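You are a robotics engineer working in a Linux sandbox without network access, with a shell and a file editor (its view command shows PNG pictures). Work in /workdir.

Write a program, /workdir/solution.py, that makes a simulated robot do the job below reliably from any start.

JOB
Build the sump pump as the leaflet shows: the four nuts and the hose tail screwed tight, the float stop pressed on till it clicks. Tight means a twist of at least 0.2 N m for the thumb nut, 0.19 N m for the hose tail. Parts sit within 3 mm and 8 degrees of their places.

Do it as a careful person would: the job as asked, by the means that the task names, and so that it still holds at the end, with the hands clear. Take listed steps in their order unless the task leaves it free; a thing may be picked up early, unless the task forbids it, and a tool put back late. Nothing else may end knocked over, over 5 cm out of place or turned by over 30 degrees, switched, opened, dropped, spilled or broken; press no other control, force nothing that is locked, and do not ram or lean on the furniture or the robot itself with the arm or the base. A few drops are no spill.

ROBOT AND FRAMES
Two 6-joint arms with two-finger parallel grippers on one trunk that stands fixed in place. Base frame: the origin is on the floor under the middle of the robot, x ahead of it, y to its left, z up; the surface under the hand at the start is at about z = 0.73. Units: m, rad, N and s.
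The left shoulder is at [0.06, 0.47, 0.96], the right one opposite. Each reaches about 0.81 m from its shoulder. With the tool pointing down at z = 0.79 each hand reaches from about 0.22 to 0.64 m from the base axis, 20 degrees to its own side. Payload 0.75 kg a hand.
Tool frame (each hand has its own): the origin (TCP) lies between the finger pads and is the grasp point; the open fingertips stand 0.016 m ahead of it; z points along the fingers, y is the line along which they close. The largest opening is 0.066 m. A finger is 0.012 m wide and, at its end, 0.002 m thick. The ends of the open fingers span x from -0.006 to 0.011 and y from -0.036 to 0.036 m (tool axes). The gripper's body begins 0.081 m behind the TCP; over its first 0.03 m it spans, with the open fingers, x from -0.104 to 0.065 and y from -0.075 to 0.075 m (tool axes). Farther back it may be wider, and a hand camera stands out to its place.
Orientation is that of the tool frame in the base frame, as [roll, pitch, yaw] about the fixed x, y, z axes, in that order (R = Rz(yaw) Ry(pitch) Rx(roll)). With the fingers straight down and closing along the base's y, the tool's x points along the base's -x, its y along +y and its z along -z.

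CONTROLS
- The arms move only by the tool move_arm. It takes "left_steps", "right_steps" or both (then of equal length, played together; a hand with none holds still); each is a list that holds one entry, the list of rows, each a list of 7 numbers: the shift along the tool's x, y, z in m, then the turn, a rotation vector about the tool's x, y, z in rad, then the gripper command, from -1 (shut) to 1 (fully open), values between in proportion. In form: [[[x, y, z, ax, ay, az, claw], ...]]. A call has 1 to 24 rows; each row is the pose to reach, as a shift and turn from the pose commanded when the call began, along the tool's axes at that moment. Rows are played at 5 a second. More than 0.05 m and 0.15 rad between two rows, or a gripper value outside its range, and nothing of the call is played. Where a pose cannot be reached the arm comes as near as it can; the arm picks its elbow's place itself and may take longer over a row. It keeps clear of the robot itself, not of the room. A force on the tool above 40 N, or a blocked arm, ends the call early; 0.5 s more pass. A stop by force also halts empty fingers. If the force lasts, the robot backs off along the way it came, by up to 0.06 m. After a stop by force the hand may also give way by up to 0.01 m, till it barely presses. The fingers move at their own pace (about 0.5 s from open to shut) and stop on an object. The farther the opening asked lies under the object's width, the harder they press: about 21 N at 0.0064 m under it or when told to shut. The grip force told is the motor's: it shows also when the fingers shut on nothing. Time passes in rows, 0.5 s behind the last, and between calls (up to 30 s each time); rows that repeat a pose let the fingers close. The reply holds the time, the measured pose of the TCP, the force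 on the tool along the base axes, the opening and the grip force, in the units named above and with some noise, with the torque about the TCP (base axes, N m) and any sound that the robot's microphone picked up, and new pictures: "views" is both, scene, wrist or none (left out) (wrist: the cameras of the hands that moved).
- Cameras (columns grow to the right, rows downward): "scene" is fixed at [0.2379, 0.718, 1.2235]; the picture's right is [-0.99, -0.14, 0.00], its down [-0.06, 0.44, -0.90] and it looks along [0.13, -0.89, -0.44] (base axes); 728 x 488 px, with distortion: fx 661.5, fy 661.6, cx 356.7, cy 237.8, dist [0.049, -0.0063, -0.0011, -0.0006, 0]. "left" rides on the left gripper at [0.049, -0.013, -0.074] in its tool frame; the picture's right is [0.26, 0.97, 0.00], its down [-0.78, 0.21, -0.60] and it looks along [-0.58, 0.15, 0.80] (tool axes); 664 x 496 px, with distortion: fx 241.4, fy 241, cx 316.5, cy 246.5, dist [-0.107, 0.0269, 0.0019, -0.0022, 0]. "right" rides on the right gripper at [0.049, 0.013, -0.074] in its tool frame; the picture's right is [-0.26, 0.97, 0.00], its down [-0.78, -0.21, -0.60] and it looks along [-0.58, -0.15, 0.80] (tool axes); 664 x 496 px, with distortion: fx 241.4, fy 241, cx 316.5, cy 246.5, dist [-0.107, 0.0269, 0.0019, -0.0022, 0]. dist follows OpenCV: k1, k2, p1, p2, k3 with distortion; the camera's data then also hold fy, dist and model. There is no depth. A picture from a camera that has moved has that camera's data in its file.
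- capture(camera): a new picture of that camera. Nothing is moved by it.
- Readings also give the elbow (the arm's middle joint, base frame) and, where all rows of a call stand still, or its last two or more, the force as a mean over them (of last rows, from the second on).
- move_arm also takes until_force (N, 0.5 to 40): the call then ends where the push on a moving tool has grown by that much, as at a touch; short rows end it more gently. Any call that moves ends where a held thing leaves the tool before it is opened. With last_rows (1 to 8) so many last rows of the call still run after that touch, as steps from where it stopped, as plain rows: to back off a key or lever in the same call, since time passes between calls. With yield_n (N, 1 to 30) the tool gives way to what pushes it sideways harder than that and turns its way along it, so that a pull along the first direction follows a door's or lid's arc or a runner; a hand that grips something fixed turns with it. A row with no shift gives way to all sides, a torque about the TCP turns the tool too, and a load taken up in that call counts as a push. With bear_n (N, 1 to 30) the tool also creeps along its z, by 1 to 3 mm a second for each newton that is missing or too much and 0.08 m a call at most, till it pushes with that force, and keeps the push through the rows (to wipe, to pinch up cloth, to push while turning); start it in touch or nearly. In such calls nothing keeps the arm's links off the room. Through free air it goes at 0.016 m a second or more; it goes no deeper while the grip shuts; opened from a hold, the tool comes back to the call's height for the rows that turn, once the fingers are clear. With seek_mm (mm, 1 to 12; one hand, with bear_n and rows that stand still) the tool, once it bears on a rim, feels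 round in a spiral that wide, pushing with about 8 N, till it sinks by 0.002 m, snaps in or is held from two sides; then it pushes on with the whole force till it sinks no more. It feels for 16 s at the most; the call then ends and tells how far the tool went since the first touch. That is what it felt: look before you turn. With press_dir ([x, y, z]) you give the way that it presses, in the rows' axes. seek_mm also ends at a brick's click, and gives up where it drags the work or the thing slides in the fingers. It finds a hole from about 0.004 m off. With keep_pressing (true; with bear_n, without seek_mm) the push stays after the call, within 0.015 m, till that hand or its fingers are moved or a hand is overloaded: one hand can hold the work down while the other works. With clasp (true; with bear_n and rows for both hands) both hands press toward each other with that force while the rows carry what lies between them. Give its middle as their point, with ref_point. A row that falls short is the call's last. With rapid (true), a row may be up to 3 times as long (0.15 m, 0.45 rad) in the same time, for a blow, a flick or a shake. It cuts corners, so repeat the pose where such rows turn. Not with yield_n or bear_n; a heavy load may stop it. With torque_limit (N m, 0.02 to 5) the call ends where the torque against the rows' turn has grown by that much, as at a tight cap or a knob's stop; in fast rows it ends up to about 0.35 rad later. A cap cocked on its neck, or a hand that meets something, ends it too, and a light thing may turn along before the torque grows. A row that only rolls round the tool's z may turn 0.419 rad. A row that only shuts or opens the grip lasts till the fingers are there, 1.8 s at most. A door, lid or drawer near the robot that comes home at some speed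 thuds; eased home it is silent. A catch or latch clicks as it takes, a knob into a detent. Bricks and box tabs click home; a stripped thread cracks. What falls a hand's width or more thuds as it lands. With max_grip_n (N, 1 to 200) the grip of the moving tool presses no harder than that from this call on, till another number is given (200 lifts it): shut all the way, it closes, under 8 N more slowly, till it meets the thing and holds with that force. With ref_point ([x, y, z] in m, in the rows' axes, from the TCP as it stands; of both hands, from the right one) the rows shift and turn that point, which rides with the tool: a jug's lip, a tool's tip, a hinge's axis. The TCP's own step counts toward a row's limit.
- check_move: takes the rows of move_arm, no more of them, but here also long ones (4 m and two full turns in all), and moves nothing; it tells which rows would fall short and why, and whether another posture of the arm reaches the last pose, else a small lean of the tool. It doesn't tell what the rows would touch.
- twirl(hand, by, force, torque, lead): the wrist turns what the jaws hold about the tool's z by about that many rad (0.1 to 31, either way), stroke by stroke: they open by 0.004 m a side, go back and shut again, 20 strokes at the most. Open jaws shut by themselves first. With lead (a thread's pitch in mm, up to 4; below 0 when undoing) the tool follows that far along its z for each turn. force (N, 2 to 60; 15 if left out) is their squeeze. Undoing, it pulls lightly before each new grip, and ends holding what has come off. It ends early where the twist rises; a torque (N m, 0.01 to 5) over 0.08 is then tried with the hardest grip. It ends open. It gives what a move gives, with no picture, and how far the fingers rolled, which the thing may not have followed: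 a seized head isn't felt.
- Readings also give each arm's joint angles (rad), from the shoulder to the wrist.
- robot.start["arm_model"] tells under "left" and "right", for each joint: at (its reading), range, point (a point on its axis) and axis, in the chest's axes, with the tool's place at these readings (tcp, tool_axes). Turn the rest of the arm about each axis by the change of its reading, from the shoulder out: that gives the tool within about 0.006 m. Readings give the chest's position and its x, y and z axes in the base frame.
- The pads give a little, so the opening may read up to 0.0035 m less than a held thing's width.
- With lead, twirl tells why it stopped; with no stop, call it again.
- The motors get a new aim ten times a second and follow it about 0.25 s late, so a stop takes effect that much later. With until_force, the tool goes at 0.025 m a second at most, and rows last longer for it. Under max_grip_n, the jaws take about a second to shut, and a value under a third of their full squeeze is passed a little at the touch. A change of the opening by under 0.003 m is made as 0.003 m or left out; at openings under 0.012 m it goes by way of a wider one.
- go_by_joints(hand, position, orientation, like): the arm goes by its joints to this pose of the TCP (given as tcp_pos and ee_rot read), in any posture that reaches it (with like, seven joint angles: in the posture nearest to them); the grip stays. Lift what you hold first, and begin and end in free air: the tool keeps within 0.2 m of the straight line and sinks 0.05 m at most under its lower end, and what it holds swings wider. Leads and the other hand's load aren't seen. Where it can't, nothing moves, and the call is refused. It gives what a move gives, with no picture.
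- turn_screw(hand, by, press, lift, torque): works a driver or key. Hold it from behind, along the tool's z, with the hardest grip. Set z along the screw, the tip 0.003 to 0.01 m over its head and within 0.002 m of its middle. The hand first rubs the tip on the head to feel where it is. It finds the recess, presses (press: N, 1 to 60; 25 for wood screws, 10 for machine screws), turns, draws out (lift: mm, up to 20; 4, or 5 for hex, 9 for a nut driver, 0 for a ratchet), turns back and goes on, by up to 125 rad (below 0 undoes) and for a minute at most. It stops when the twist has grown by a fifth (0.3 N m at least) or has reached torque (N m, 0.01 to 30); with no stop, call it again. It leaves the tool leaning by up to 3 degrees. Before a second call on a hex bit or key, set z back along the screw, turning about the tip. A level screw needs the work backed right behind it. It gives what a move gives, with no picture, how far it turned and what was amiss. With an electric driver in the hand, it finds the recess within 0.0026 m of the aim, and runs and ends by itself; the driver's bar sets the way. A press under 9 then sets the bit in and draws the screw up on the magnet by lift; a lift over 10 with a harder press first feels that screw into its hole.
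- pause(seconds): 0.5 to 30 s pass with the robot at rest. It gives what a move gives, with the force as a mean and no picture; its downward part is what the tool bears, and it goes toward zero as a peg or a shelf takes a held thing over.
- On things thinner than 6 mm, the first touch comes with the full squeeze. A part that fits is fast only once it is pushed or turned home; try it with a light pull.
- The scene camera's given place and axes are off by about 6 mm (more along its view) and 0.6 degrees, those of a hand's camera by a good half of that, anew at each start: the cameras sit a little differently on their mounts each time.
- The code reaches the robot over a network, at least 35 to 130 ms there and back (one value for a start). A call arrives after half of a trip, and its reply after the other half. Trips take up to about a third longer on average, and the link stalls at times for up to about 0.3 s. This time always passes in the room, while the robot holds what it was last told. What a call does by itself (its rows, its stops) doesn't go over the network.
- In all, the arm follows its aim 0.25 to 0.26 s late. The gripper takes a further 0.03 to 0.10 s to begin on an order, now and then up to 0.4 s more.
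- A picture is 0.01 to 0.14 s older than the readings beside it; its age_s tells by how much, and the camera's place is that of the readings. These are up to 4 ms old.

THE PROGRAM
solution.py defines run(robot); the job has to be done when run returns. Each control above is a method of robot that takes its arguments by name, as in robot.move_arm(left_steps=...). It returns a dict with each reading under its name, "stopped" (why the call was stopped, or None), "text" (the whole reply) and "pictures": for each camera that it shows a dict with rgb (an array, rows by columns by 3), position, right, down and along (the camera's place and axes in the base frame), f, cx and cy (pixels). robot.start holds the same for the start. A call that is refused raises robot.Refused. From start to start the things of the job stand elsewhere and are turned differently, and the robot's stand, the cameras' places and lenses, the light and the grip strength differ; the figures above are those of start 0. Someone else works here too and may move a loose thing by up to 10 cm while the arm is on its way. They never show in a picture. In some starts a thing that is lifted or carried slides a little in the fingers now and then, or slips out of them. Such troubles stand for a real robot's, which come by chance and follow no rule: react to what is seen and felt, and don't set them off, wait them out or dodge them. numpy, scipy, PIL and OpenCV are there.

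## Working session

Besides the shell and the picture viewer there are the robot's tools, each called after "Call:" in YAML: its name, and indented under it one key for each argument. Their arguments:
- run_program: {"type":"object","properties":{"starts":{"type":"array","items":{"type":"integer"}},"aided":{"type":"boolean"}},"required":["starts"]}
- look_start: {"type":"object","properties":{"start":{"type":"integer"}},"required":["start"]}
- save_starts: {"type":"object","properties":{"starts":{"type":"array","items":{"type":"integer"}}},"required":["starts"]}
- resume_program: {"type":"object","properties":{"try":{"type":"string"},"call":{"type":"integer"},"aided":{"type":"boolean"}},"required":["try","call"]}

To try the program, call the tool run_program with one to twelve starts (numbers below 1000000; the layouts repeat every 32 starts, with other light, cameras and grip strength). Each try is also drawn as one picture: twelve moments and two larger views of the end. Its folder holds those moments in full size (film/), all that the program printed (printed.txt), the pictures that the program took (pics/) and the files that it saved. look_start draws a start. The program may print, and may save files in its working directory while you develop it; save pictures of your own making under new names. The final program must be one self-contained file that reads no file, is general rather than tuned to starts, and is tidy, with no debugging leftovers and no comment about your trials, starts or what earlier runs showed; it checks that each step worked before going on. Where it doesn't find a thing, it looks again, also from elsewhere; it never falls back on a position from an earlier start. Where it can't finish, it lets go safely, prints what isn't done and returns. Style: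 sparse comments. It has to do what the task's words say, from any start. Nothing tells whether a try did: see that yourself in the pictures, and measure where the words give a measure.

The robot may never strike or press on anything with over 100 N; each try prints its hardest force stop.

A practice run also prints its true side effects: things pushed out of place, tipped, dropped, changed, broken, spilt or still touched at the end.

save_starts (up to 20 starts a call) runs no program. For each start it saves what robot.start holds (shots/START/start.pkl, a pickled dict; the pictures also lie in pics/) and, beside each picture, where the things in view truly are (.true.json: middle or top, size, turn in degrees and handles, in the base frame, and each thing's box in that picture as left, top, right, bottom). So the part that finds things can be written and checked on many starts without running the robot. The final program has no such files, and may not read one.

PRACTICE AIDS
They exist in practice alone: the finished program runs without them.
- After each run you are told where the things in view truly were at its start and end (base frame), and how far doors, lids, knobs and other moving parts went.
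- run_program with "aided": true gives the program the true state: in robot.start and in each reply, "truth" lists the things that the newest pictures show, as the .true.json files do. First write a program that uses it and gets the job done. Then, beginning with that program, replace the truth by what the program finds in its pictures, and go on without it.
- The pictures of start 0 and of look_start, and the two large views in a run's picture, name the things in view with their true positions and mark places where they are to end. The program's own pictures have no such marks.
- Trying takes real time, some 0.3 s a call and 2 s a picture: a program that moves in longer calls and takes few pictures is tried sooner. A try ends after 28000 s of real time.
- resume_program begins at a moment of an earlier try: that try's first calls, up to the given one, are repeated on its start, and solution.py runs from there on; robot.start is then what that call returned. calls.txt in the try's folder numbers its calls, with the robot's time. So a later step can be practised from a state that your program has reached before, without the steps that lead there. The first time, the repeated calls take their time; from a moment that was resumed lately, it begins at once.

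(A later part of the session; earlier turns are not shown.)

View /tmp/m.png

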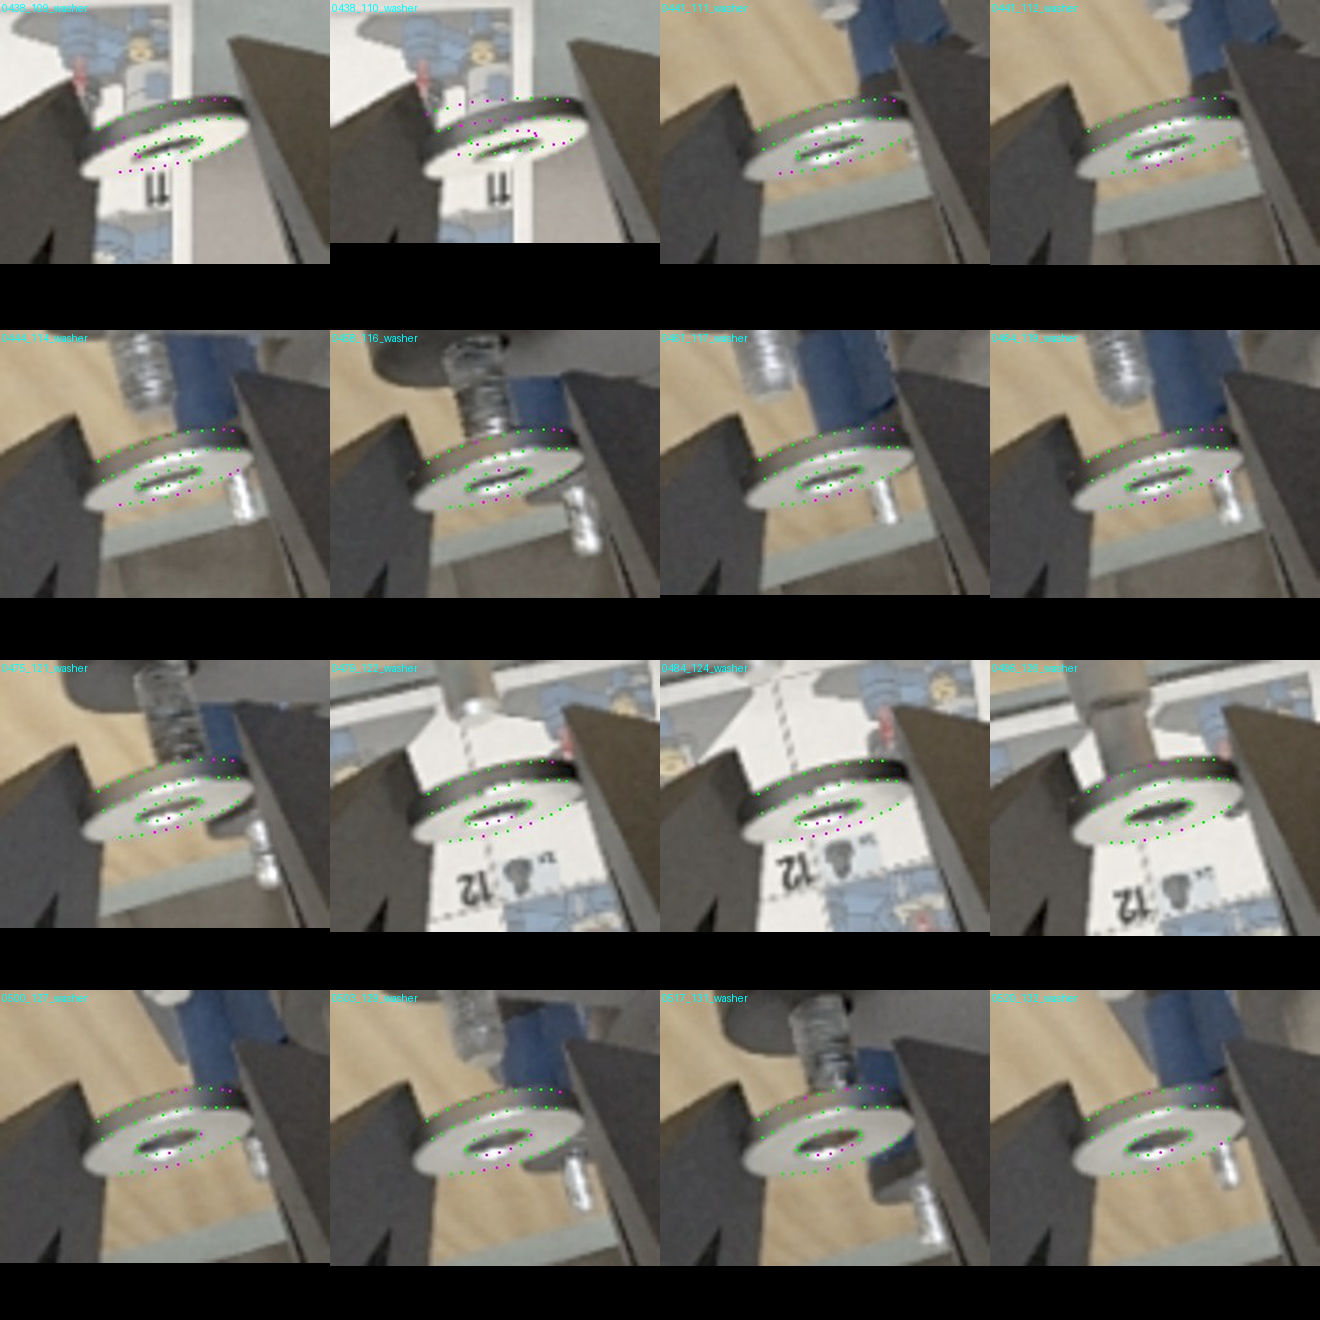

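```bash
cd /workdir; wc -l src/*; cat src/k_fitting.py
```

```text
   102 src/a_geom.py
   194 src/b_shape.py
   184 src/c_vision.py
    49 src/d_kin.py
   299 src/e_hand.py
   139 src/f_parts.py
   271 src/g_find.py
    77 src/h_foot.py
   252 src/i_bench.py
   285 src/j_handling.py
   393 src/k_fitting.py
  2245 total


# ---------------------------------------------------------------- building the pump

class Seat:
    """Where a part comes to rest on its guide, with heights over that (mm).

    entry: it meets its stud, rod or bore; clear: it passes over all else; lift: the hand needs room from here up;
    loose: it may be let go; floor: the hand lowers it no farther; thread: how far it is screwed on from there.
    """

    def __init__(self, kind, at, entry, clear=0, guide=FOOT, lift=0, loose=4.5, floor=-5, thread=0):
        self.kind, self.guide, self.at, self.part, self.done = kind, guide, np.array(at) * MM, None, False
        self.entry, self.clear, self.lift = entry * MM, max(entry, clear) * MM, lift * MM
        self.loose, self.floor, self.thread = loose * MM, floor * MM, thread * MM
        self.turned, self.twists, self.tight = 0, [], 0


def leaflet():
    crosswise = [STUDS[k] for k in (0, 2, 1, 3)]
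    return [Seat(SHAFT, (0, 0, 3.5), 13.7, 20), Seat(SCREEN, (0, 0, 0), 17.2, 80),
            Seat(BUSH, (0, 0, 13.7), 60.3, guide=SHAFT), Seat(CASING, (0, 0, 17.2), 43.5, 62),
            Seat(IMPELLER, (0, 0, 22.7), 51.3, guide=SHAFT), Seat(SEAL, (0, 0, 19.1), 5, 42, CASING, 36, 10.5, 5),
            Seat(MOTOR, (0, 0, 42), 18.7, 38),
            *[Seat(WASHER, (*at, 48), 12.7, lift=5, loose=10.4, floor=4) for at in crosswise],
            *[Seat(NUT, (*at, 55.2), 5.5, 8, thread=5.2) for at in crosswise],
            Seat(VALVE, (*OUTLET, 20), 23.7, guide=CASING, floor=-2),
            Seat(TAIL, (*OUTLET, 39), 5, 17, CASING, thread=6),
            Seat(FLOAT, (*ROD, 7.5), 84.5), Seat(STOP, (*ROD, 83), 9, loose=10.5, floor=0)]


# How the fingers take a threaded part: its width there, their height over its final place, the turn that is surely free.
WRENCH = {NUT: (0.0255, 0.0045, 34), TAIL: (0.0226, 0.030, 13), STOP: (0.0, 0.0158, 0)}
TIGHT = 5


class Fitter(Handler):
    """Fits the parts one after the other."""

    def __init__(self, robot):
        super().__init__(robot)
        self.seats, self.troubles = leaflet(), (Trouble, robot.Refused)
        self.perch = Seat(WASHER, (*ROD, 82), 10, floor=0)

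    def stretch(self, T):
        """How far the hands have to stretch for the studs of a foot at this pose; most so across the motor."""
        studs = apply(T, np.c_[STUDS, np.zeros(4)] * MM)[:, :2]
        ways = np.array([arm.shoulder[:2] - studs for arm in self.arms])
        across = np.maximum(0, (unit(ways) * unit(T[:2, 3] - studs)).sum(-1))
        return (np.maximum(0, np.linalg.norm(ways, axis=-1) - 0.58) * (1 + 2 * across ** 2)).min(0).max()

    def draw_near(self):
        """Slide the bare foot by a few centimetres if its far studs are hard to reach."""
        foot, options = self.foot, []
        others, start = self.bodies(foot) + self.racks, foot.T
        outline = FOOT.shape.skin()[FOOT.shape.skin()[:, 2] < 0][::3]
        room, overhang = min(clearance(skin_balls(*foot.body), others), 0.012), beyond(self.board, apply(start, outline)).max()
        for x, y, yaw in itertools.product(np.arange(-40, 1, 8) * MM, np.arange(-40, 41, 8) * MM, (0, 8, -8, 16, -16)):
            T = shift((x, y, 0)) @ start @ pose(rot(Z * yaw * DEG))
            if norm((T - self.origin)[:2, 3]) < 0.041 and beyond(self.board, apply(T, outline)).max() <= max(overhang, 0):
                options.append((self.stretch(T) + 0.1 * np.hypot(x, y) + 0.0002 * abs(yaw), T))
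        for cost, T in sorted(options, key=lambda o: o[0]):
            if cost > self.stretch(start) - 0.012:
                return
            if all(clearance(skin_balls(FOOT.shape, start @ step(gap(start, T) * u)), others, room) >= room - 0.002 for u in (1, 0.5)):
                move = self.plan(foot, T, 0.01)
                show(foot, move)  #D
                log('DRAW', self.stretch(start), self.stretch(T), (T - start)[:3, 3] / MM, gap(start, T)[5] / DEG)  #D
                if move:
                    arm = move.take.arm
                    self.seize(foot, move.take)
                    try:
                        arm.settle(foot.T @ inv(start) @ T @ inv(foot.held), within=0.002, tries=2, pace=0.004)
                    finally:
                        self.release(arm, move.take.opening)
                    self.find_pump(arm)
                return

    def guide(self, seat):
        return next(p for p in self.parts if p.kind is seat.guide and p.place is not None)

    def site(self, seat):
        return self.guide(seat).T @ shift(seat.at)

    def spots(self, part, avoid):
        """A washer can also pass from hand to hand on the tip of the float rod."""
        yield from super().spots(part, avoid)
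        perch = self.site(self.perch)
        if part.kind is WASHER and clearance(skin_balls(WASHER.shape, perch), self.bodies(self.foot)) > 0.005:
            yield perch @ SPINS, 0

    def set_down(self, part, stance):
        if stance.T[2, 3] < PLATE + 0.07 or part.kind is not WASHER:
            return super().set_down(part, stance)
        self.insert(part, stance, self.perch, 0.025)
        part.place, part.relays = None, part.relays + 1

    def aim(self, arm, seat, fresh):
        """Look at the load, the pump and the part that guides the load."""
        view, guide = arm.picture(), self.guide(seat)
        if arm.load:
            self.see_load(arm, view)
        if not self.locate(view, fresh) and fresh:
            self.find_pump(arm)
            raise Trouble('the pump was not seen well')
        if guide.kind is SHAFT:
            upright = self.foot.T @ level(guide.place, guide.place[2, 3])
            guesses = [guide.T] + [upright @ pose(rot(S[:3, 0] * 0.04)) for S in SPINS[::4] if fresh]
            found = self.see(view, guide, upright if fresh else guide.T,
                             doubt(sigmas(0.0003, 0.0003, 0.04 if fresh else 0.006, 0.002)), guesses=guesses)
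            if fresh and not self.failures and found.count > 7 and found.score < 0.3:
                raise Trouble('the ceramic shaft is not seen in its place')
            if found.count > 20 and found.score > 0.35:
                guide.place = pose((inv(self.foot.T) @ found.T)[:3, :3], guide.place[:3, 3])
        elif guide.kind is CASING:
            found = self.see(view, guide, guide.T, doubt(sigmas(0.0003, 0.0001, 0.001, 0.004)))
            if found.count > 60 and found.good:
                guide.place = level(inv(self.foot.T) @ found.T, guide.place[2, 3])
        guide.T = self.foot.T @ guide.place
        return view

    def wiggle(self, arm, goal, radius, force):
        """Circle with the load while it presses lightly; True if it sinks."""
        before = arm.height(goal)
        radii = radius * np.minimum(np.minimum(np.arange(1, 25) / 12, np.arange(23, -1, -1) / 3), 1)
        poses = [shift(r * rot(Z * 0.8 * k) @ X) @ arm.over(goal, before) for k, r in enumerate(radii)]
        arm.play([arm.pressing(T, force) for T in poses], touching=True)
        log('  wiggle', radius / MM, gap(goal, arm.T @ arm.load.held)[:3] / MM, arm.reply[arm.name + '_wrist_force'])  #D
        return arm.height(goal) < before - 0.0015

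    def insert(self, part, stance, seat, rise):
        """Lower a held part into its seat and let go of it."""
        arm, held, site = stance.arm, part.held, self.site(seat)
        spin = pose((inv(site) @ stance.T)[:3, :3])
        part.goal = site @ spin
        tool = arm.over(part.goal, rise)
        aside = shift(-0.025 * unit(tool[:3, 0] * (1, 1, 0))) @ tool
        self.visit(arm, aside if seat.guide is SHAFT and strain(arm.shoulder, aside) < np.inf else tool)
        heights = [seat.clear + 0.007] + [seat.entry + 0.008] * bool(seat.clear > seat.entry + 0.015) + [seat.entry + 0.004]
        for k, height in enumerate(heights):
            self.aim(arm, seat, k == 0)
            goal, slip = self.site(seat) @ spin, gap(held, part.held)
            if norm(slip[:3]) > 0.005 or norm(slip[3:]) > 0.12 or norm((goal - site)[:3, 3]) > 0.018:
                raise Trouble(f'the {part.kind.name} has to be aimed anew')
            arm.settle(arm.over(goal, height), part.held[:3, 3], 0.0004, 3 if height == heights[-1] else 2)
        log('  start', gap(goal, arm.T @ part.held)[:3] / MM, gap(goal, arm.T @ part.held)[3:] / DEG)  #D
        arm.heard, radii, light = '', [0.0015, 0.003], part.kind is WASHER
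        for _ in range(5):
            if self.lower(arm, goal, max(seat.entry - 0.008, seat.floor), 0.003, 0.003 if light else 0.0045):
                self.lower(arm, goal, seat.floor, 0.005, 0.003 if light else 0.0045)
            left = arm.height(goal) - seat.loose
            if left < -0.0025 or not radii or (left < -0.0005 and len(radii) < 2):
                break
            if not self.wiggle(arm, goal, radii[0], 1.5 if light else 2.5):
                radii.pop(0)
        self.see_load(arm, arm.picture())
        x, threaded = gap(goal, part.T), seat.entry > 0.05 or self.failures > 1
        log('  left', (x[2] - seat.loose) / MM, x[:3] / MM, x[3:] / DEG)  #D
        if (x[2] > seat.loose or norm(x[3:5]) > 0.25) and not (threaded and x[2] < seat.entry - 0.005):
            raise Trouble(f'the {part.kind.name} does not go in')
        if part.kind is STOP:
            self.push(arm)
        self.release(arm, arm.width + 0.007)
        part.T, part.place, seat.part = goal, inv(self.foot.T) @ goal, part
        self.check(arm, seat)

    def push(self, arm):
        """Press down harder and harder, until something is heard to snap home or the hand slips."""
        start = arm.T
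        with contextlib.suppress(Trouble):
            for force in range(4, 33, 4):
                sunk = (start - arm.T)[2, 3]
                if self.snapped() or sunk > 0.012:
                    break
                arm.play([arm.pressing(lifted(start, -sunk), force - less) for less in (3, 2, 1, 0)], touching=True)
                log('  push', force, gap(start, arm.T)[:3] / MM, arm.reply[arm.name + '_wrist_force'], arm.heard)  #D

    def snapped(self):
        return any(word in arm.heard for arm in self.arms for word in ('snap', 'click'))

    def check(self, arm, seat):
        """See that a part sits in its seat; where it shows elsewhere, it is loose again."""
        part, kind = seat.part, seat.kind
        for close in (False, True):
            for view in self.look(part.middle, 0.17, arm=arm) if close else [arm.picture()]:
                self.locate(view, fresh=close)
                found = self.see(view, part, part.T, doubt(sigmas(0.0012, 0.002, 0.04, 0.02 - 0.018 * kind.round)), 0.004)
                x = gap(part.T, found.T)
                log('CHECK', kind.name, found.good, x[:3] / MM, x[3:] / DEG)  #D
                if found.good and max(norm(x[:2]), x[2], norm(x[3:]) / 32) < (0.006 if kind is SEAL else 0.0035):
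                    if kind in (SCREEN, CASING, MOTOR):
                        part.place = level(inv(self.foot.T) @ found.T, part.place[2, 3])
                    return
                if close and found.good:
                    part.T, part.place, seat.part = found.T, None, None
                    raise Trouble(f'the {kind.name} does not sit right')
        T, place, part.place, seat.part = part.T, part.place, None, None
        if self.search(part) and not part.near(T):
            raise Trouble(f'the {kind.name} fell off')
        part.T, part.place, part.lost, seat.part = T, place, False, part

    def wrench(self, seat):
        """The best way to stand over a threaded part: the arm, its lean, and the wrist's range that is free."""
        rolls, things, site = np.arange(-2.8, 2.81, 0.07), self.things(seat.part), self.site(seat)[:3, 3]
        balls, away = hand_balls(round(WRENCH[seat.kind][0] / MM) + 6), unit((site - self.foot.T[:3, 3]) * (1, 1, 0))
        stands, best = [], (np.inf, None)
        for arm, back, out in itertools.product(self.arms, (0, 3, 6, 9, 13, 18, 24, 30, 36), (0, 4, 8, 12)):
            inward = unit((arm.shoulder - site) * (1, 1, 0))
            lean = swing(Z, Z + np.tan(back * DEG) * inward + np.tan(out * DEG) * away)
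            tool = self.grip_pose(seat, arm, lean, 0)
            cost = max(strain(arm.shoulder, T, 0.7) for T in (tool, lifted(tool, 0.025))) + 6 * norm(lean)
            stands.append((cost + 0.3 * self.failures * self.dice.random(), arm, lean, tool))
        for cost, arm, lean, tool in sorted(stands, key=lambda s: s[0]):
            if cost + 0.3 >= best[0]:
                break
            tools = np.array([tool @ pose(rot(Z * roll)) for roll in rolls])
            runs, count = ndimage.label([abs(T[2, 1]) < 0.22 and all(
                clearance(moved(lifted(T, h), balls), things, 0.003) >= 0.003 for h in (0, 0.025)) for T in tools])
            for run in (np.flatnonzero(runs == k + 1)[:42] for k in range(count)):
                total = cost + 16 / len(run) + self.blindness(tools[run[[len(run) // 2]]], 0.03)[0]
                if len(run) > 4 and total < best[0]:
                    best = total, arm, lean, rolls[run[0]], rolls[run[-1]]
        if best[1] is None:
            raise Trouble(f'no hand can turn the {seat.kind.name}')
        return best[1:]

    def grip_pose(self, seat, arm, lean, roll):
        """The tool's pose round a threaded part, with the wrist at this roll."""
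        site = self.site(seat)
        point = apply(site, Z * (WRENCH[seat.kind][1] + 0.004 - seat.thread))
        R = rot(lean) @ rot(swing(Z, site[:3, 2])) @ rot(Z * heading(point - arm.shoulder)) @ DOWN
        return pose(R @ rot(Z * roll), point) @ shift(Z * (0.004 - TIP[2]))

    def stroke(self, arm, q, reach, opening, careful):
        """Open, roll back, shut and roll on. Returns the twist that is left on the wrist."""
        if careful:
            arm.clasp(opening)
            arm.roll(q, [-reach], [opening])
            arm.clasp(0)
            arm.roll(q, [reach] * 2, [0] * 2)
        else:
            arm.roll(q, [arm.q[5] - q[5]] + [-reach] * 4 + [reach] * 2, [opening] * 3 + [0] * 4)
        return -arm.moment @ arm.T[:3, 2]

    def screw(self, seat, arm, lean, middle, half):
        """Turn a part, by short strokes near its end, until the pads slip on it; False if the fingers lose it."""
        width, _, free = WRENCH[seat.kind]
        opening, end, astray, was_near = width + 0.007, seat.turned + 1.5 * free + 6, True, False
        for count in itertools.count():
            if seat.tight >= TIGHT or seat.turned > end:
                return True
            near = seat.turned > free or seat.tight > 0
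            if astray or near != was_near or count % 12 == 0:
                arm.clasp(opening)
                if count:
                    arm.roll(q, [0], [opening])
                if count % 12 == 0:
                    self.aim(arm, seat, fresh=False)
                tool = self.grip_pose(seat, arm, lean, middle) @ shift(-X * 0.002 * near)
                arm.settle(tool, within=0.0006)
                q = solve(arm.shoulder, tool)
            reach = min(half, 0.25 if seat.tight else 0.36 if near else 0.8)
            twist = self.stroke(arm, q, reach, opening, careful=seat.tight > 0)
            log('  stroke', count, twist, arm.width / MM, gap(tool, arm.T)[:3] / MM, arm.reply[arm.name + '_wrist_force'], seat.turned)  #D
            if abs(arm.width - width) > 0.004:
                return False
            seat.twists.append(twist)
            seat.turned, astray, was_near = seat.turned + 2 * reach, norm(gap(tool, arm.T)[:3]) > 0.004, near
            hard = twist > min(np.median(seat.twists[:8]), 0.11) + 0.085
            seat.tight = seat.tight + 1 if hard else max(0, seat.tight - 0.5 * (not astray))

    def tighten(self, seat):
        part, (arm, lean, low, high) = seat.part, self.wrench(seat)
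        middle, opening = (low + high) / 2, WRENCH[seat.kind][0] + 0.007
        log('WRENCH', arm.name, norm(lean) / DEG, low / DEG, high / DEG)  #D
        self.visit(arm, lifted(self.grip_pose(seat, arm, lean, middle), 0.03), opening)
        self.aim(arm, seat, fresh=True)
        arm.settle(lifted(self.grip_pose(seat, arm, lean, middle), 0.012), within=0.001, tries=2)
        held = self.screw(seat, arm, lean, middle, (high - low) / 2)
        self.release(arm, opening)
        view = self.aim(arm, seat, fresh=False)
        home = self.site(seat) @ shift(-Z * seat.thread)
        found = max((self.see(view, part, lifted(home, h), doubt(sigmas(0.0007, 0.003, 0.02, 0.002)))
                     for h in (0, seat.thread)), key=lambda f: f.score)
        left = gap(home, found.T)[2]
        log('TIGHT', part.kind.name, seat.tight, len(seat.twists), left / MM)  #D
        if seat.tight < TIGHT and not found.good:
            self.check(arm, seat)
        if not held or (left > 0.003 if found.good else seat.tight < TIGHT):
            seat.tight = min(seat.tight, TIGHT - 2) * (left < 0.003)
            raise Trouble(f'the {part.kind.name} is not tight')
        part.T, part.place = home, inv(self.foot.T) @ home

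    def press(self, seat):
        """Press the float stop home with the shut fingertips."""
        arm, lean, low, high = self.wrench(seat)
        self.visit(arm, lifted(self.grip_pose(seat, arm, lean, (low + high) / 2), 0.03), 0.004)
        self.aim(arm, seat, fresh=True)
        arm.clasp(0)
        tool = self.grip_pose(seat, arm, lean, (low + high) / 2) @ shift(-X * TIP[0])
        arm.settle(lifted(tool, 0.012))
        arm.go(lifted(tool, -0.002), pace=0.002, touching=True)
        self.push(arm)
        arm.go(arm.T, touching=True)
        arm.rise(0.03)
        if not self.snapped():
            raise Trouble('the float stop did not click')

    def fill(self, seat):
        """Put the handiest loose part into a seat, unless a lost one turns out to have dropped into it."""
        loose = [p for p in self.parts if p.kind is seat.kind and p.place is None]
        for part in loose:
            if part.lost and self.search(part) and part.near(self.site(seat)):
                part.T, seat.part = self.site(seat), part
                part.place = inv(self.foot.T) @ part.T
                return self.check(self.nearest(part.middle), seat)
        loose = [part for part in loose if not part.lost]
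        if not loose:
            raise Trouble(f'the {seat.kind.name} was not found')
        rise = max(seat.clear + 0.015, CRUISE - self.site(seat)[2, 3])
        goal = self.site(seat) @ shift(Z * seat.lift)

        def cost(part):
            move = self.plan(part, goal, rise - seat.lift)
            return -1 if part.arm else move.cost if move else 20 + norm(part.middle - goal[:3, 3])
        part = min(loose, key=cost) if loose[1:] else loose[0]
        for other in [arm.load for arm in self.arms if arm.load not in (None, part)]:
            self.bring(other, None, 0)
        if part.arm and self.failures % 3 == 2:
            self.bring(part, None, 0)
        self.insert(part, self.bring(part, goal, rise - seat.lift), seat, rise)

    def mount(self, seat):
        shaft = self.seats[0]
        if seat.guide is SHAFT and self.failures:
            self.check(self.nearest(self.foot.middle), shaft) if shaft.part else self.fill(shaft)
        if seat.part is None:
            self.fill(seat)
        if seat.thread:
            self.tighten(seat)
        if seat.kind is STOP and not self.snapped():
            self.press(seat)
        if seat.kind in (SCREEN, CASING, MOTOR, NUT, TAIL, FLOAT):
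            self.join(seat.part)

    def persist(self, action, tries):
        """Repeat an action until it works."""
        for self.failures in range(tries):
            try:
                if self.failures:
                    self.recover()
                return action()
            except self.troubles as trouble:
                log('TROUBLE', trouble)  #D
                checkpoint(self, f'trouble{_ROBOT[0].calls}')  #D
                if self.failures == tries - 1:
                    raise

    def build(self):
        if not self.pump:
            self.persist(self.calibrate, 2)
        if not self.surveyed:
            self.persist(lambda: self.identify(self.survey()), 2)
            checkpoint(self, 'survey')  #D
        if not self.seats[0].done:
            self.origin = self.foot.T
            self.persist(lambda: self.failures < 3 and self.draw_near(), 5)
            checkpoint(self, 'near')  #D
        for seat in self.seats:
            if not seat.done:
                self.persist(lambda: self.mount(seat), 8)
                seat.done = True
                checkpoint(self, f'{self.seats.index(seat):02d}{seat.kind.name.split()[-1]}')  #D

    def leave(self):
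        """Set down what the hands hold, and take them out of the way."""
        self.recover()
        for arm in self.arms:
            if arm.load:
                self.bring(arm.load, None, 0)
        for arm in self.arms:
            self.park(arm)


def run(robot):
    fitter = Fitter(robot)
    for action in (fitter.build, lambda: fitter.persist(fitter.leave, 3)):
        try:
            action()
        except fitter.troubles as trouble:
            print(f'Stopped: {trouble}.')
    missing = [seat.kind.name for seat in fitter.seats if not (seat.done and seat.part)]
    print('Not done: ' + ', '.join(missing) if missing else 'The pump is built.')
```

```bash
cd /workdir; cat src/j_handling.py
```

```text
# ---------------------------------------------------------------- taking and setting down

SPINS = np.array([pose(rot(Z * a * DEG)) for a in range(0, 360, 15)])
PADS = TIP - Z * 0.005
RELAY_TOLL = 1.5
LANDMARKS = FOOT.shape.points(24)[0]
Stance = collections.namedtuple('Stance', 'cost arm T tool width opening')
Move = collections.namedtuple('Move', 'cost take put direct')


def twins(kind, T, flipped=False):
    """The poses in which a part looks and fits as it does in this one."""
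    if not kind.round:
        return T[None]
    if T[2, 2] < 0.99:
        T = T @ pose(rot(Z * np.arctan2(T[2, 1], T[2, 0])))
    ends = [T] + [T @ turn(Y * np.pi, kind.shape.middle)] * bool(flipped and kind.two_way and T[2, 2] < 0.7)
    return np.concatenate([end @ SPINS for end in ends])


def headroom(T, kind):
    """How far a part has to be lifted for the journey."""
    return max(0.045, CRUISE - skin_balls(kind.shape, T)[:, 2].min())


class Handler(Bench):
    """Takes parts and sets them down."""

    def __init__(self, robot):
        super().__init__(robot)
        self.failures, self.dice, self.doubted = 0, np.random.default_rng(1), None

    def spots(self, part, avoid):
        """Free places on the board, away from some points: for each the part's equal poses there, and a toll."""
        kind = part.kind
        free = (beyond(self.board, GRID) < 0.012).astype(np.uint8)
        for shape, T in self.bodies(part) + self.racks:
            cv2.fillConvexPoly(free, cv2.convexHull(cells(apply(T, shape.skin()))[:, ::-1].copy()), 0)
        free[tuple(cells(avoid[avoid[:, 2] < BOARD + kind.height + 0.02]).T)] = 0
        room = cv2.distanceTransform(free, cv2.DIST_L2, 5) * PITCH_XY
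        ways = [(S[:3, :3], SPINS[:1], 0) for S in SPINS[::2]]
        if kind.round:
            ways = [(np.eye(3), SPINS[::2], 2 * (kind is SHAFT))]
            if kind is SHAFT or (part.T[2, 2] < 0.7 and kind not in (WASHER, SEAL)):
                ways += [(S[:3, :3] @ rot(Y * np.pi / 2), SPINS[::12], 1) for S in SPINS[::3]]
        for x, y in itertools.product(np.arange(-0.135, 0.136, 0.03), np.arange(-0.36, 0.361, 0.03)):
            for R, spins, toll in ways:
                T = resting(kind, R, apply(self.board, (x, y, 0)), BOARD)
                least = room[tuple(cells(apply(T, kind.shape.skin()[::3])).T)].min()
                if least > 0.012:
                    yield T @ spins, toll + 20 * max(0, 0.035 - least)

    def stance(self, part, grasp, poses, strains, rise, taking, things):
        """The best of these ways for the hand to stand at a part, or None."""
        arm, hold, width, _ = grasp
        best, things = None, things + [(part.kind.shape, None)]
        for k in np.argsort(strains):
            if not strains[k] < (best.cost if best else np.inf):
                break
            tool, things[-1] = poses[k] @ hold, (part.kind.shape, poses[k])
            for extra, toll in ((0.014, 0), (0.008, 0.3)) if taking else ((0.007, 0),):
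                opening = min(width + extra, OPEN)
                balls = moved(tool, hand_balls(int(opening / MM)))
                balls[:, 3] += np.clip(0.08 * (np.linalg.norm(balls[:, :3] - apply(tool, TIP), axis=1) - opening / 2), 0, 0.006)
                room = 0.004
                for height in (0, 0.01, 0.025, (0.025 + rise) / 2, rise):
                    if room > -0.004:
                        room = clearance(balls + (0, 0, height, 0), things if taking else things[:-1], room)
                cost = strains[k] + toll + 250 * (0.004 - room) + 3000 * max(0, -0.001 - room) * (not part.arm)
                if room > -0.003 and (best is None or cost < best.cost):
                    best = Stance(cost, arm, poses[k], tool, width, opening)
                if room == 0.004:
                    break
        return best

    def plan(self, part, goal, rise, spots=(), ignored=()):
        """The first move on the cheapest way to a goal, straight or by one of the spots; None if there is none.

        Costs begin as what the joints alone allow, and the room for the hand is checked only where it matters.
        """
        kind, things = part.kind, self.things(part, *ignored)
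        grasps = [(arm, *grasp) for arm in self.arms for grasp in kind.grasps]
        grasps += [(part.arm, inv(part.held), part.arm.width, 0)] if part.arm else []
        stops = [twins(kind, part.T, True), twins(kind, part.T if goal is None else goal)] + [s for s, _ in spots]
        rises = [headroom(part.T, kind), rise] + [headroom(s[0], kind) for s, _ in spots]
        sizes = [len(s) for s in stops]
        poses, ends = np.concatenate(stops), np.cumsum([0] + sizes)
        lifts = np.repeat([shift(Z * h) for h in rises], sizes, 0)
        strains = self.dice.random((len(grasps), len(poses))) * 0.4 * min(self.failures, 3)
        for row, grasp in zip(strains, grasps):
            tools, spare = poses @ grasp[1], not (part.arm and grasp is grasps[-1])
            row += np.maximum(*(strain(grasp[0].shoulder, T, spare) for T in (tools, lifts @ tools)))
            row += np.where(tools[:, 2, 2] < -0.1, 2 * abs(tools[:, 2, 1]), np.inf)
            row[ends[1]:ends[2]] += np.inf if goal is None else self.blindness(tools[ends[1]:ends[2]], rise, (kind.shape, grasp[1]))
        costs = np.minimum.reduceat(strains, ends[:-1], 1)
        base, known, unknown = np.array([[g[3]] for g in grasps]), {}, np.ones(costs.shape, bool)
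        if part.arm:
            costs[:, 0], costs[-1, 0], unknown[:, 0], known[len(grasps) - 1, 0] = np.inf, 0, False, None
        tolls = np.array([np.inf, 0] + [RELAY_TOLL * (1 + part.relays) + toll for _, toll in spots])
        hope = np.array([12 + 3 * (1 - s[0, 2, 2]) + 5 * norm(s[0, :3, 3] - self.foot.T[:3, 3]) for s in stops])
        hope += np.inf if part.relays > 2 else 0
        while True:
            guess = costs + (len(known) / 150) ** 2 * unknown
            there, on = base + guess + guess[:, :1], (base + guess + guess[:, 1:2])[:len(grasps) - bool(part.arm)]
            rest = np.where(np.arange(len(stops)) == 1, 0, np.minimum(on.min(0), hope))
            total = there.min(0) + rest + tolls
            stop = total.argmin()
            if total[stop] == np.inf or (goal is not None and costs[:, 1].min() == np.inf):
                return None
            first, second = there[:, stop].argmin(), on[:, stop].argmin()
            needed = [(first, 0), (first, stop)] + [(second, 1), (second, stop)] * bool(stop > 1 and rest[stop] < hope[stop])
            g, s = next((key for key in needed if key not in known), (None, None))
            if g is None:
                return Move(total[stop], known[first, 0], known[first, stop], stop == 1)
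            known[g, s] = self.stance(part, grasps[g], stops[s], strains[g, ends[s]:ends[s + 1]], rises[s],
                                      s != 1 and not (part.arm and g == len(grasps) - 1), things)
            costs[g, s], unknown[g, s] = known[g, s].cost if known[g, s] else np.inf, False

    def blindness(self, tools, rise, load=None):
        """A cost for tool poses from which the camera sees little of the pump past the fingers and their load."""
        P = (apply(self.foot.T, LANDMARKS) - Z * rise / 2 - tools[:, None, :3, 3]) @ tools[:, :3, :3]
        shown = ahead(P)
        if load:
            shape, hold = load
            shown[shown] = ~shape.hides(apply(hold, EYE), apply(hold, P[shown]))
        return np.interp(shown.mean(1), (0, 0.05, 0.18, 0.32), (8, 3, 0.7, 0))

    def bring(self, part, goal, rise, avoid=Z[None]):
        """Get a part into a hand that can put it at the goal, and return the stance there.

        With no goal the part is set down on a free spot.
        """
        for _ in range(12):
            if not part.arm and (part.lost or part.unsure) and not self.search(part):
                raise Trouble(f'the {part.kind.name} was not found')
            aim, part.T = None if part.unsure else goal, part.T if part.arm else self.grounded(part)
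            move, spots = self.plan(part, aim, rise), []
            if move is None or move.cost > RELAY_TOLL + 0.6:
                spots = list(self.spots(part, avoid))
                move = self.plan(part, aim, rise, spots)
            show(part, move)  #D
            if goal is not None and not part.arm:
                wish = move or self.plan(part, aim, rise, spots, self.loose())
                if wish and self.unblock(part, wish.take, (-0.001, 0.002, -1)[self.failures % 3] if move else 0.002):
                    continue
            if move is None:
                part.unsure = True
                raise Trouble(f'no way was found to move the {part.kind.name}')
            if not part.arm:
                self.take(part, move.take)
            elif move.direct:
                return move.put
            else:
                self.set_down(part, move.put)
                if goal is None:
                    return None
        raise Trouble(f'the {part.kind.name} could not be brought to its place')

    def grounded(self, part):
        """A resting part's pose, raised where it seems to have sunk into the board or the table."""
        low = min(apply(part.T, part.kind.shape.skin()), key=lambda p: p[2])
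        floor = BOARD if low[2] > BOARD - 0.006 and beyond(self.board, low) < 0 else TABLE
        return lifted(part.T, max(0, floor - low[2]))

    def unblock(self, part, stance, room):
        """Move away a loose neighbour that leaves the hand less than this room at a part; False if there is none."""
        balls = np.vstack([moved(lifted(stance.tool, h), hand_balls(int(stance.opening / MM))) for h in (0, 0.015, 0.04)])
        for other in self.loose():
            if other is not part and clearance(balls, [other.body]) < room:
                self.bring(other, None, 0, balls[:, :3] - np.outer(balls[:, 3], Z))
                return True
        return False

    def seize(self, part, stance):
        arm, kind, rise = stance.arm, part.kind, headroom(part.T, part.kind)
        part.T, hold = stance.T, inv(stance.T) @ stance.tool
        lean = 0.02 if part.T[2, 2] > 0.995 else 0.07
        self.visit(arm, lifted(stance.tool, rise), stance.opening)
        for height, side, reach in ((0.022, 0.005, 0.014), (0, 0.001, 0.004)):
            cov = doubt(sigmas(side, min(side, 0.003), lean, lean * (2 - 1.9 * kind.round)))
            guesses = [part.T @ turn(lean * S[:3, 0], kind.shape.middle) for S in SPINS[::6] if lean > 0.05]
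            found = self.see(arm.picture(), part, part.T, cov, reach, guesses=guesses)
            if not found.good:
                part.unsure = True
                raise Trouble(f'the {kind.name} is not where it was')
            part.T, part.score = found.T, found.score
            x = gap(stance.T, found.T)
            if norm(x[:3]) > 0.015 or norm(x[3:]) > 0.2:
                raise Trouble(f'the {kind.name} has been moved')
            if not arm.settle(lifted(part.T @ hold, height), TIP, *((0.001, 2) if height else (0.0006, 3))) and not height:
                self.release(arm, stance.opening)
                raise Trouble(f'something is in the way of the fingers at the {kind.name}')
        if apply(stance.tool, TIP)[2] < BOARD + 0.002 and kind in (WASHER, SEAL):
            arm.go(lifted(arm.T, -0.003), pace=0.002, touching=True)
        log('at', gap(part.T @ hold, arm.T)[:3] / MM)  #D
        arm.clasp(0)
        log('grip', arm.width / MM, stance.width / MM, arm.reply[arm.name + '_grip_force'])  #D
        if abs(arm.width + 0.001 - stance.width) > 0.003:
            part.unsure = True
            self.release(arm, stance.opening)
            raise Trouble(f'the fingers missed the {kind.name}')
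        part.arm, part.width, part.shape, arm.load = arm, arm.width, kind.shape, part
        held = inv(arm.T) @ part.T
        part.held = part.taken = shift(-Y * apply(held @ hold, TIP)) @ held

    def take(self, part, stance):
        self.doubted = part.middle
        self.seize(part, stance)
        self.doubted = None
        self.lift(stance.arm)
        self.see_load(stance.arm, stance.arm.picture(), 0.0012)

    def lift(self, arm):
        """Go straight up until the hand and its load are free to travel."""
        balls, obstacles = moved(arm.T, arm.balls()), self.obstacles()
        height = next((h for h in np.arange(0, 0.13, 0.005) if clearance(balls + (0, 0, h, 0), obstacles) > 0.012), 0.13)
        if height:
            arm.rise(height + 0.002)

    def see_load(self, arm, view, spread=0.0007):
        """Fit the held part; where it has slid or swung between the pads, find it there."""
        part = arm.load
        T, in_pads, droop = arm.T @ part.held, shift(-PADS) @ part.held, 0.1 if part.kind is SEAL else 0.025
        swings = [X * a for a in (-0.24, -0.16, -0.08, 0.08, 0.16, 0.24) if part.kind is SEAL]
        found = self.see(view, part, T, doubt([spread] * 3 + [droop, 0.04, 0.025], in_pads),
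                         guesses=[arm.T @ turn(v, PADS) @ part.held for v in swings])
        if found.score < max(SEEN + 0.05, part.score - 0.12) and found.count > 15:
            swings += [Y * a * DEG for a in range(-84, 90, 12) if a]
            wide = self.see(view, part, T, doubt([0.007, 0.0012, 0.007, 2 * droop, 0.5, 0.1], in_pads), 0.016, None,
                            [arm.T @ part.taken] + [arm.T @ turn(v, PADS) @ part.held for v in swings], arm.T[:3, [0, 2]].T)
            between = apply(inv(wide.T) @ arm.T, PADS + np.outer(np.linspace(-0.5, 0.5, 15) * arm.width, Y))
            if wide.score > found.score + 0.06 and part.kind.shape.distance(between).min() < 0.007:
                found = wide
        if found.count > 15 and found.score < SEEN - 0.07:
            part.T, part.unsure = T, True
            raise Trouble(f'the {part.kind.name} is not seen in the fingers')
        part.T, part.held, part.unsure = found.T, inv(arm.T) @ found.T, False
        part.score = max(found.score, part.score - 0.04)

    def release(self, arm, opening):
        part = arm.load
        arm.go(arm.T, touching=True)
        if part:
            part.T, part.arm, part.held, arm.load = arm.T @ part.held, None, None, None
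        arm.clasp(opening)
        arm.rise(0.02, pace=0.004)
        self.lift(arm)

    def lower(self, arm, goal, floor, stride, lag=0.0045):
        """Lower the load to a height over the goal; False if it is held up on the way."""
        aim = arm.height(goal)
        while aim > floor:
            aim = max(aim - stride, floor)
            arm.go(arm.over(goal, aim), pace=0.002, touching=True)
            log('  lower', aim / MM, gap(goal, arm.T @ arm.load.held)[:3] / MM, arm.reply[arm.name + '_wrist_force'])  #D
            if arm.height(goal) > aim + lag:
                return False
        return True

    def set_down(self, part, stance):
        arm = stance.arm
        self.visit(arm, arm.over(stance.T, CRUISE - BOARD))
        if not part.unsure:
            self.see_load(arm, arm.picture())
        arm.settle(arm.over(stance.T, 0.03 if part.unsure else 0.009), within=0.0015, tries=2)
        self.lower(arm, stance.T, -0.02 if part.unsure else -0.009, 0.004)
        self.release(arm, stance.opening)
        found = self.see(arm.picture(), part, stance.T, doubt(sigmas(0.003, 0.002, 0.03, 0.05 - 0.048 * part.kind.round)), 0.008)
        part.T, part.unsure = found.T if found.good else stance.T, not found.good or found.T[2, 2] < 0.99
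        part.relays += 1

    def recover(self):
        """After trouble: note what has left the fingers, get into free air, and look round where a grasp failed."""
        for arm in self.arms:
            part = arm.load
            if part and arm.width < 0.4 * part.width:
                part.T, part.arm, part.held, part.lost, arm.load = arm.T @ part.held, None, None, True, None
            if not arm.load and arm.opening < arm.width - 0.002:
                arm.clasp(arm.width + 0.007)
            self.lift(arm)
        point, self.doubted = self.doubted, None
        if point is not None:
            self.review(point)
```

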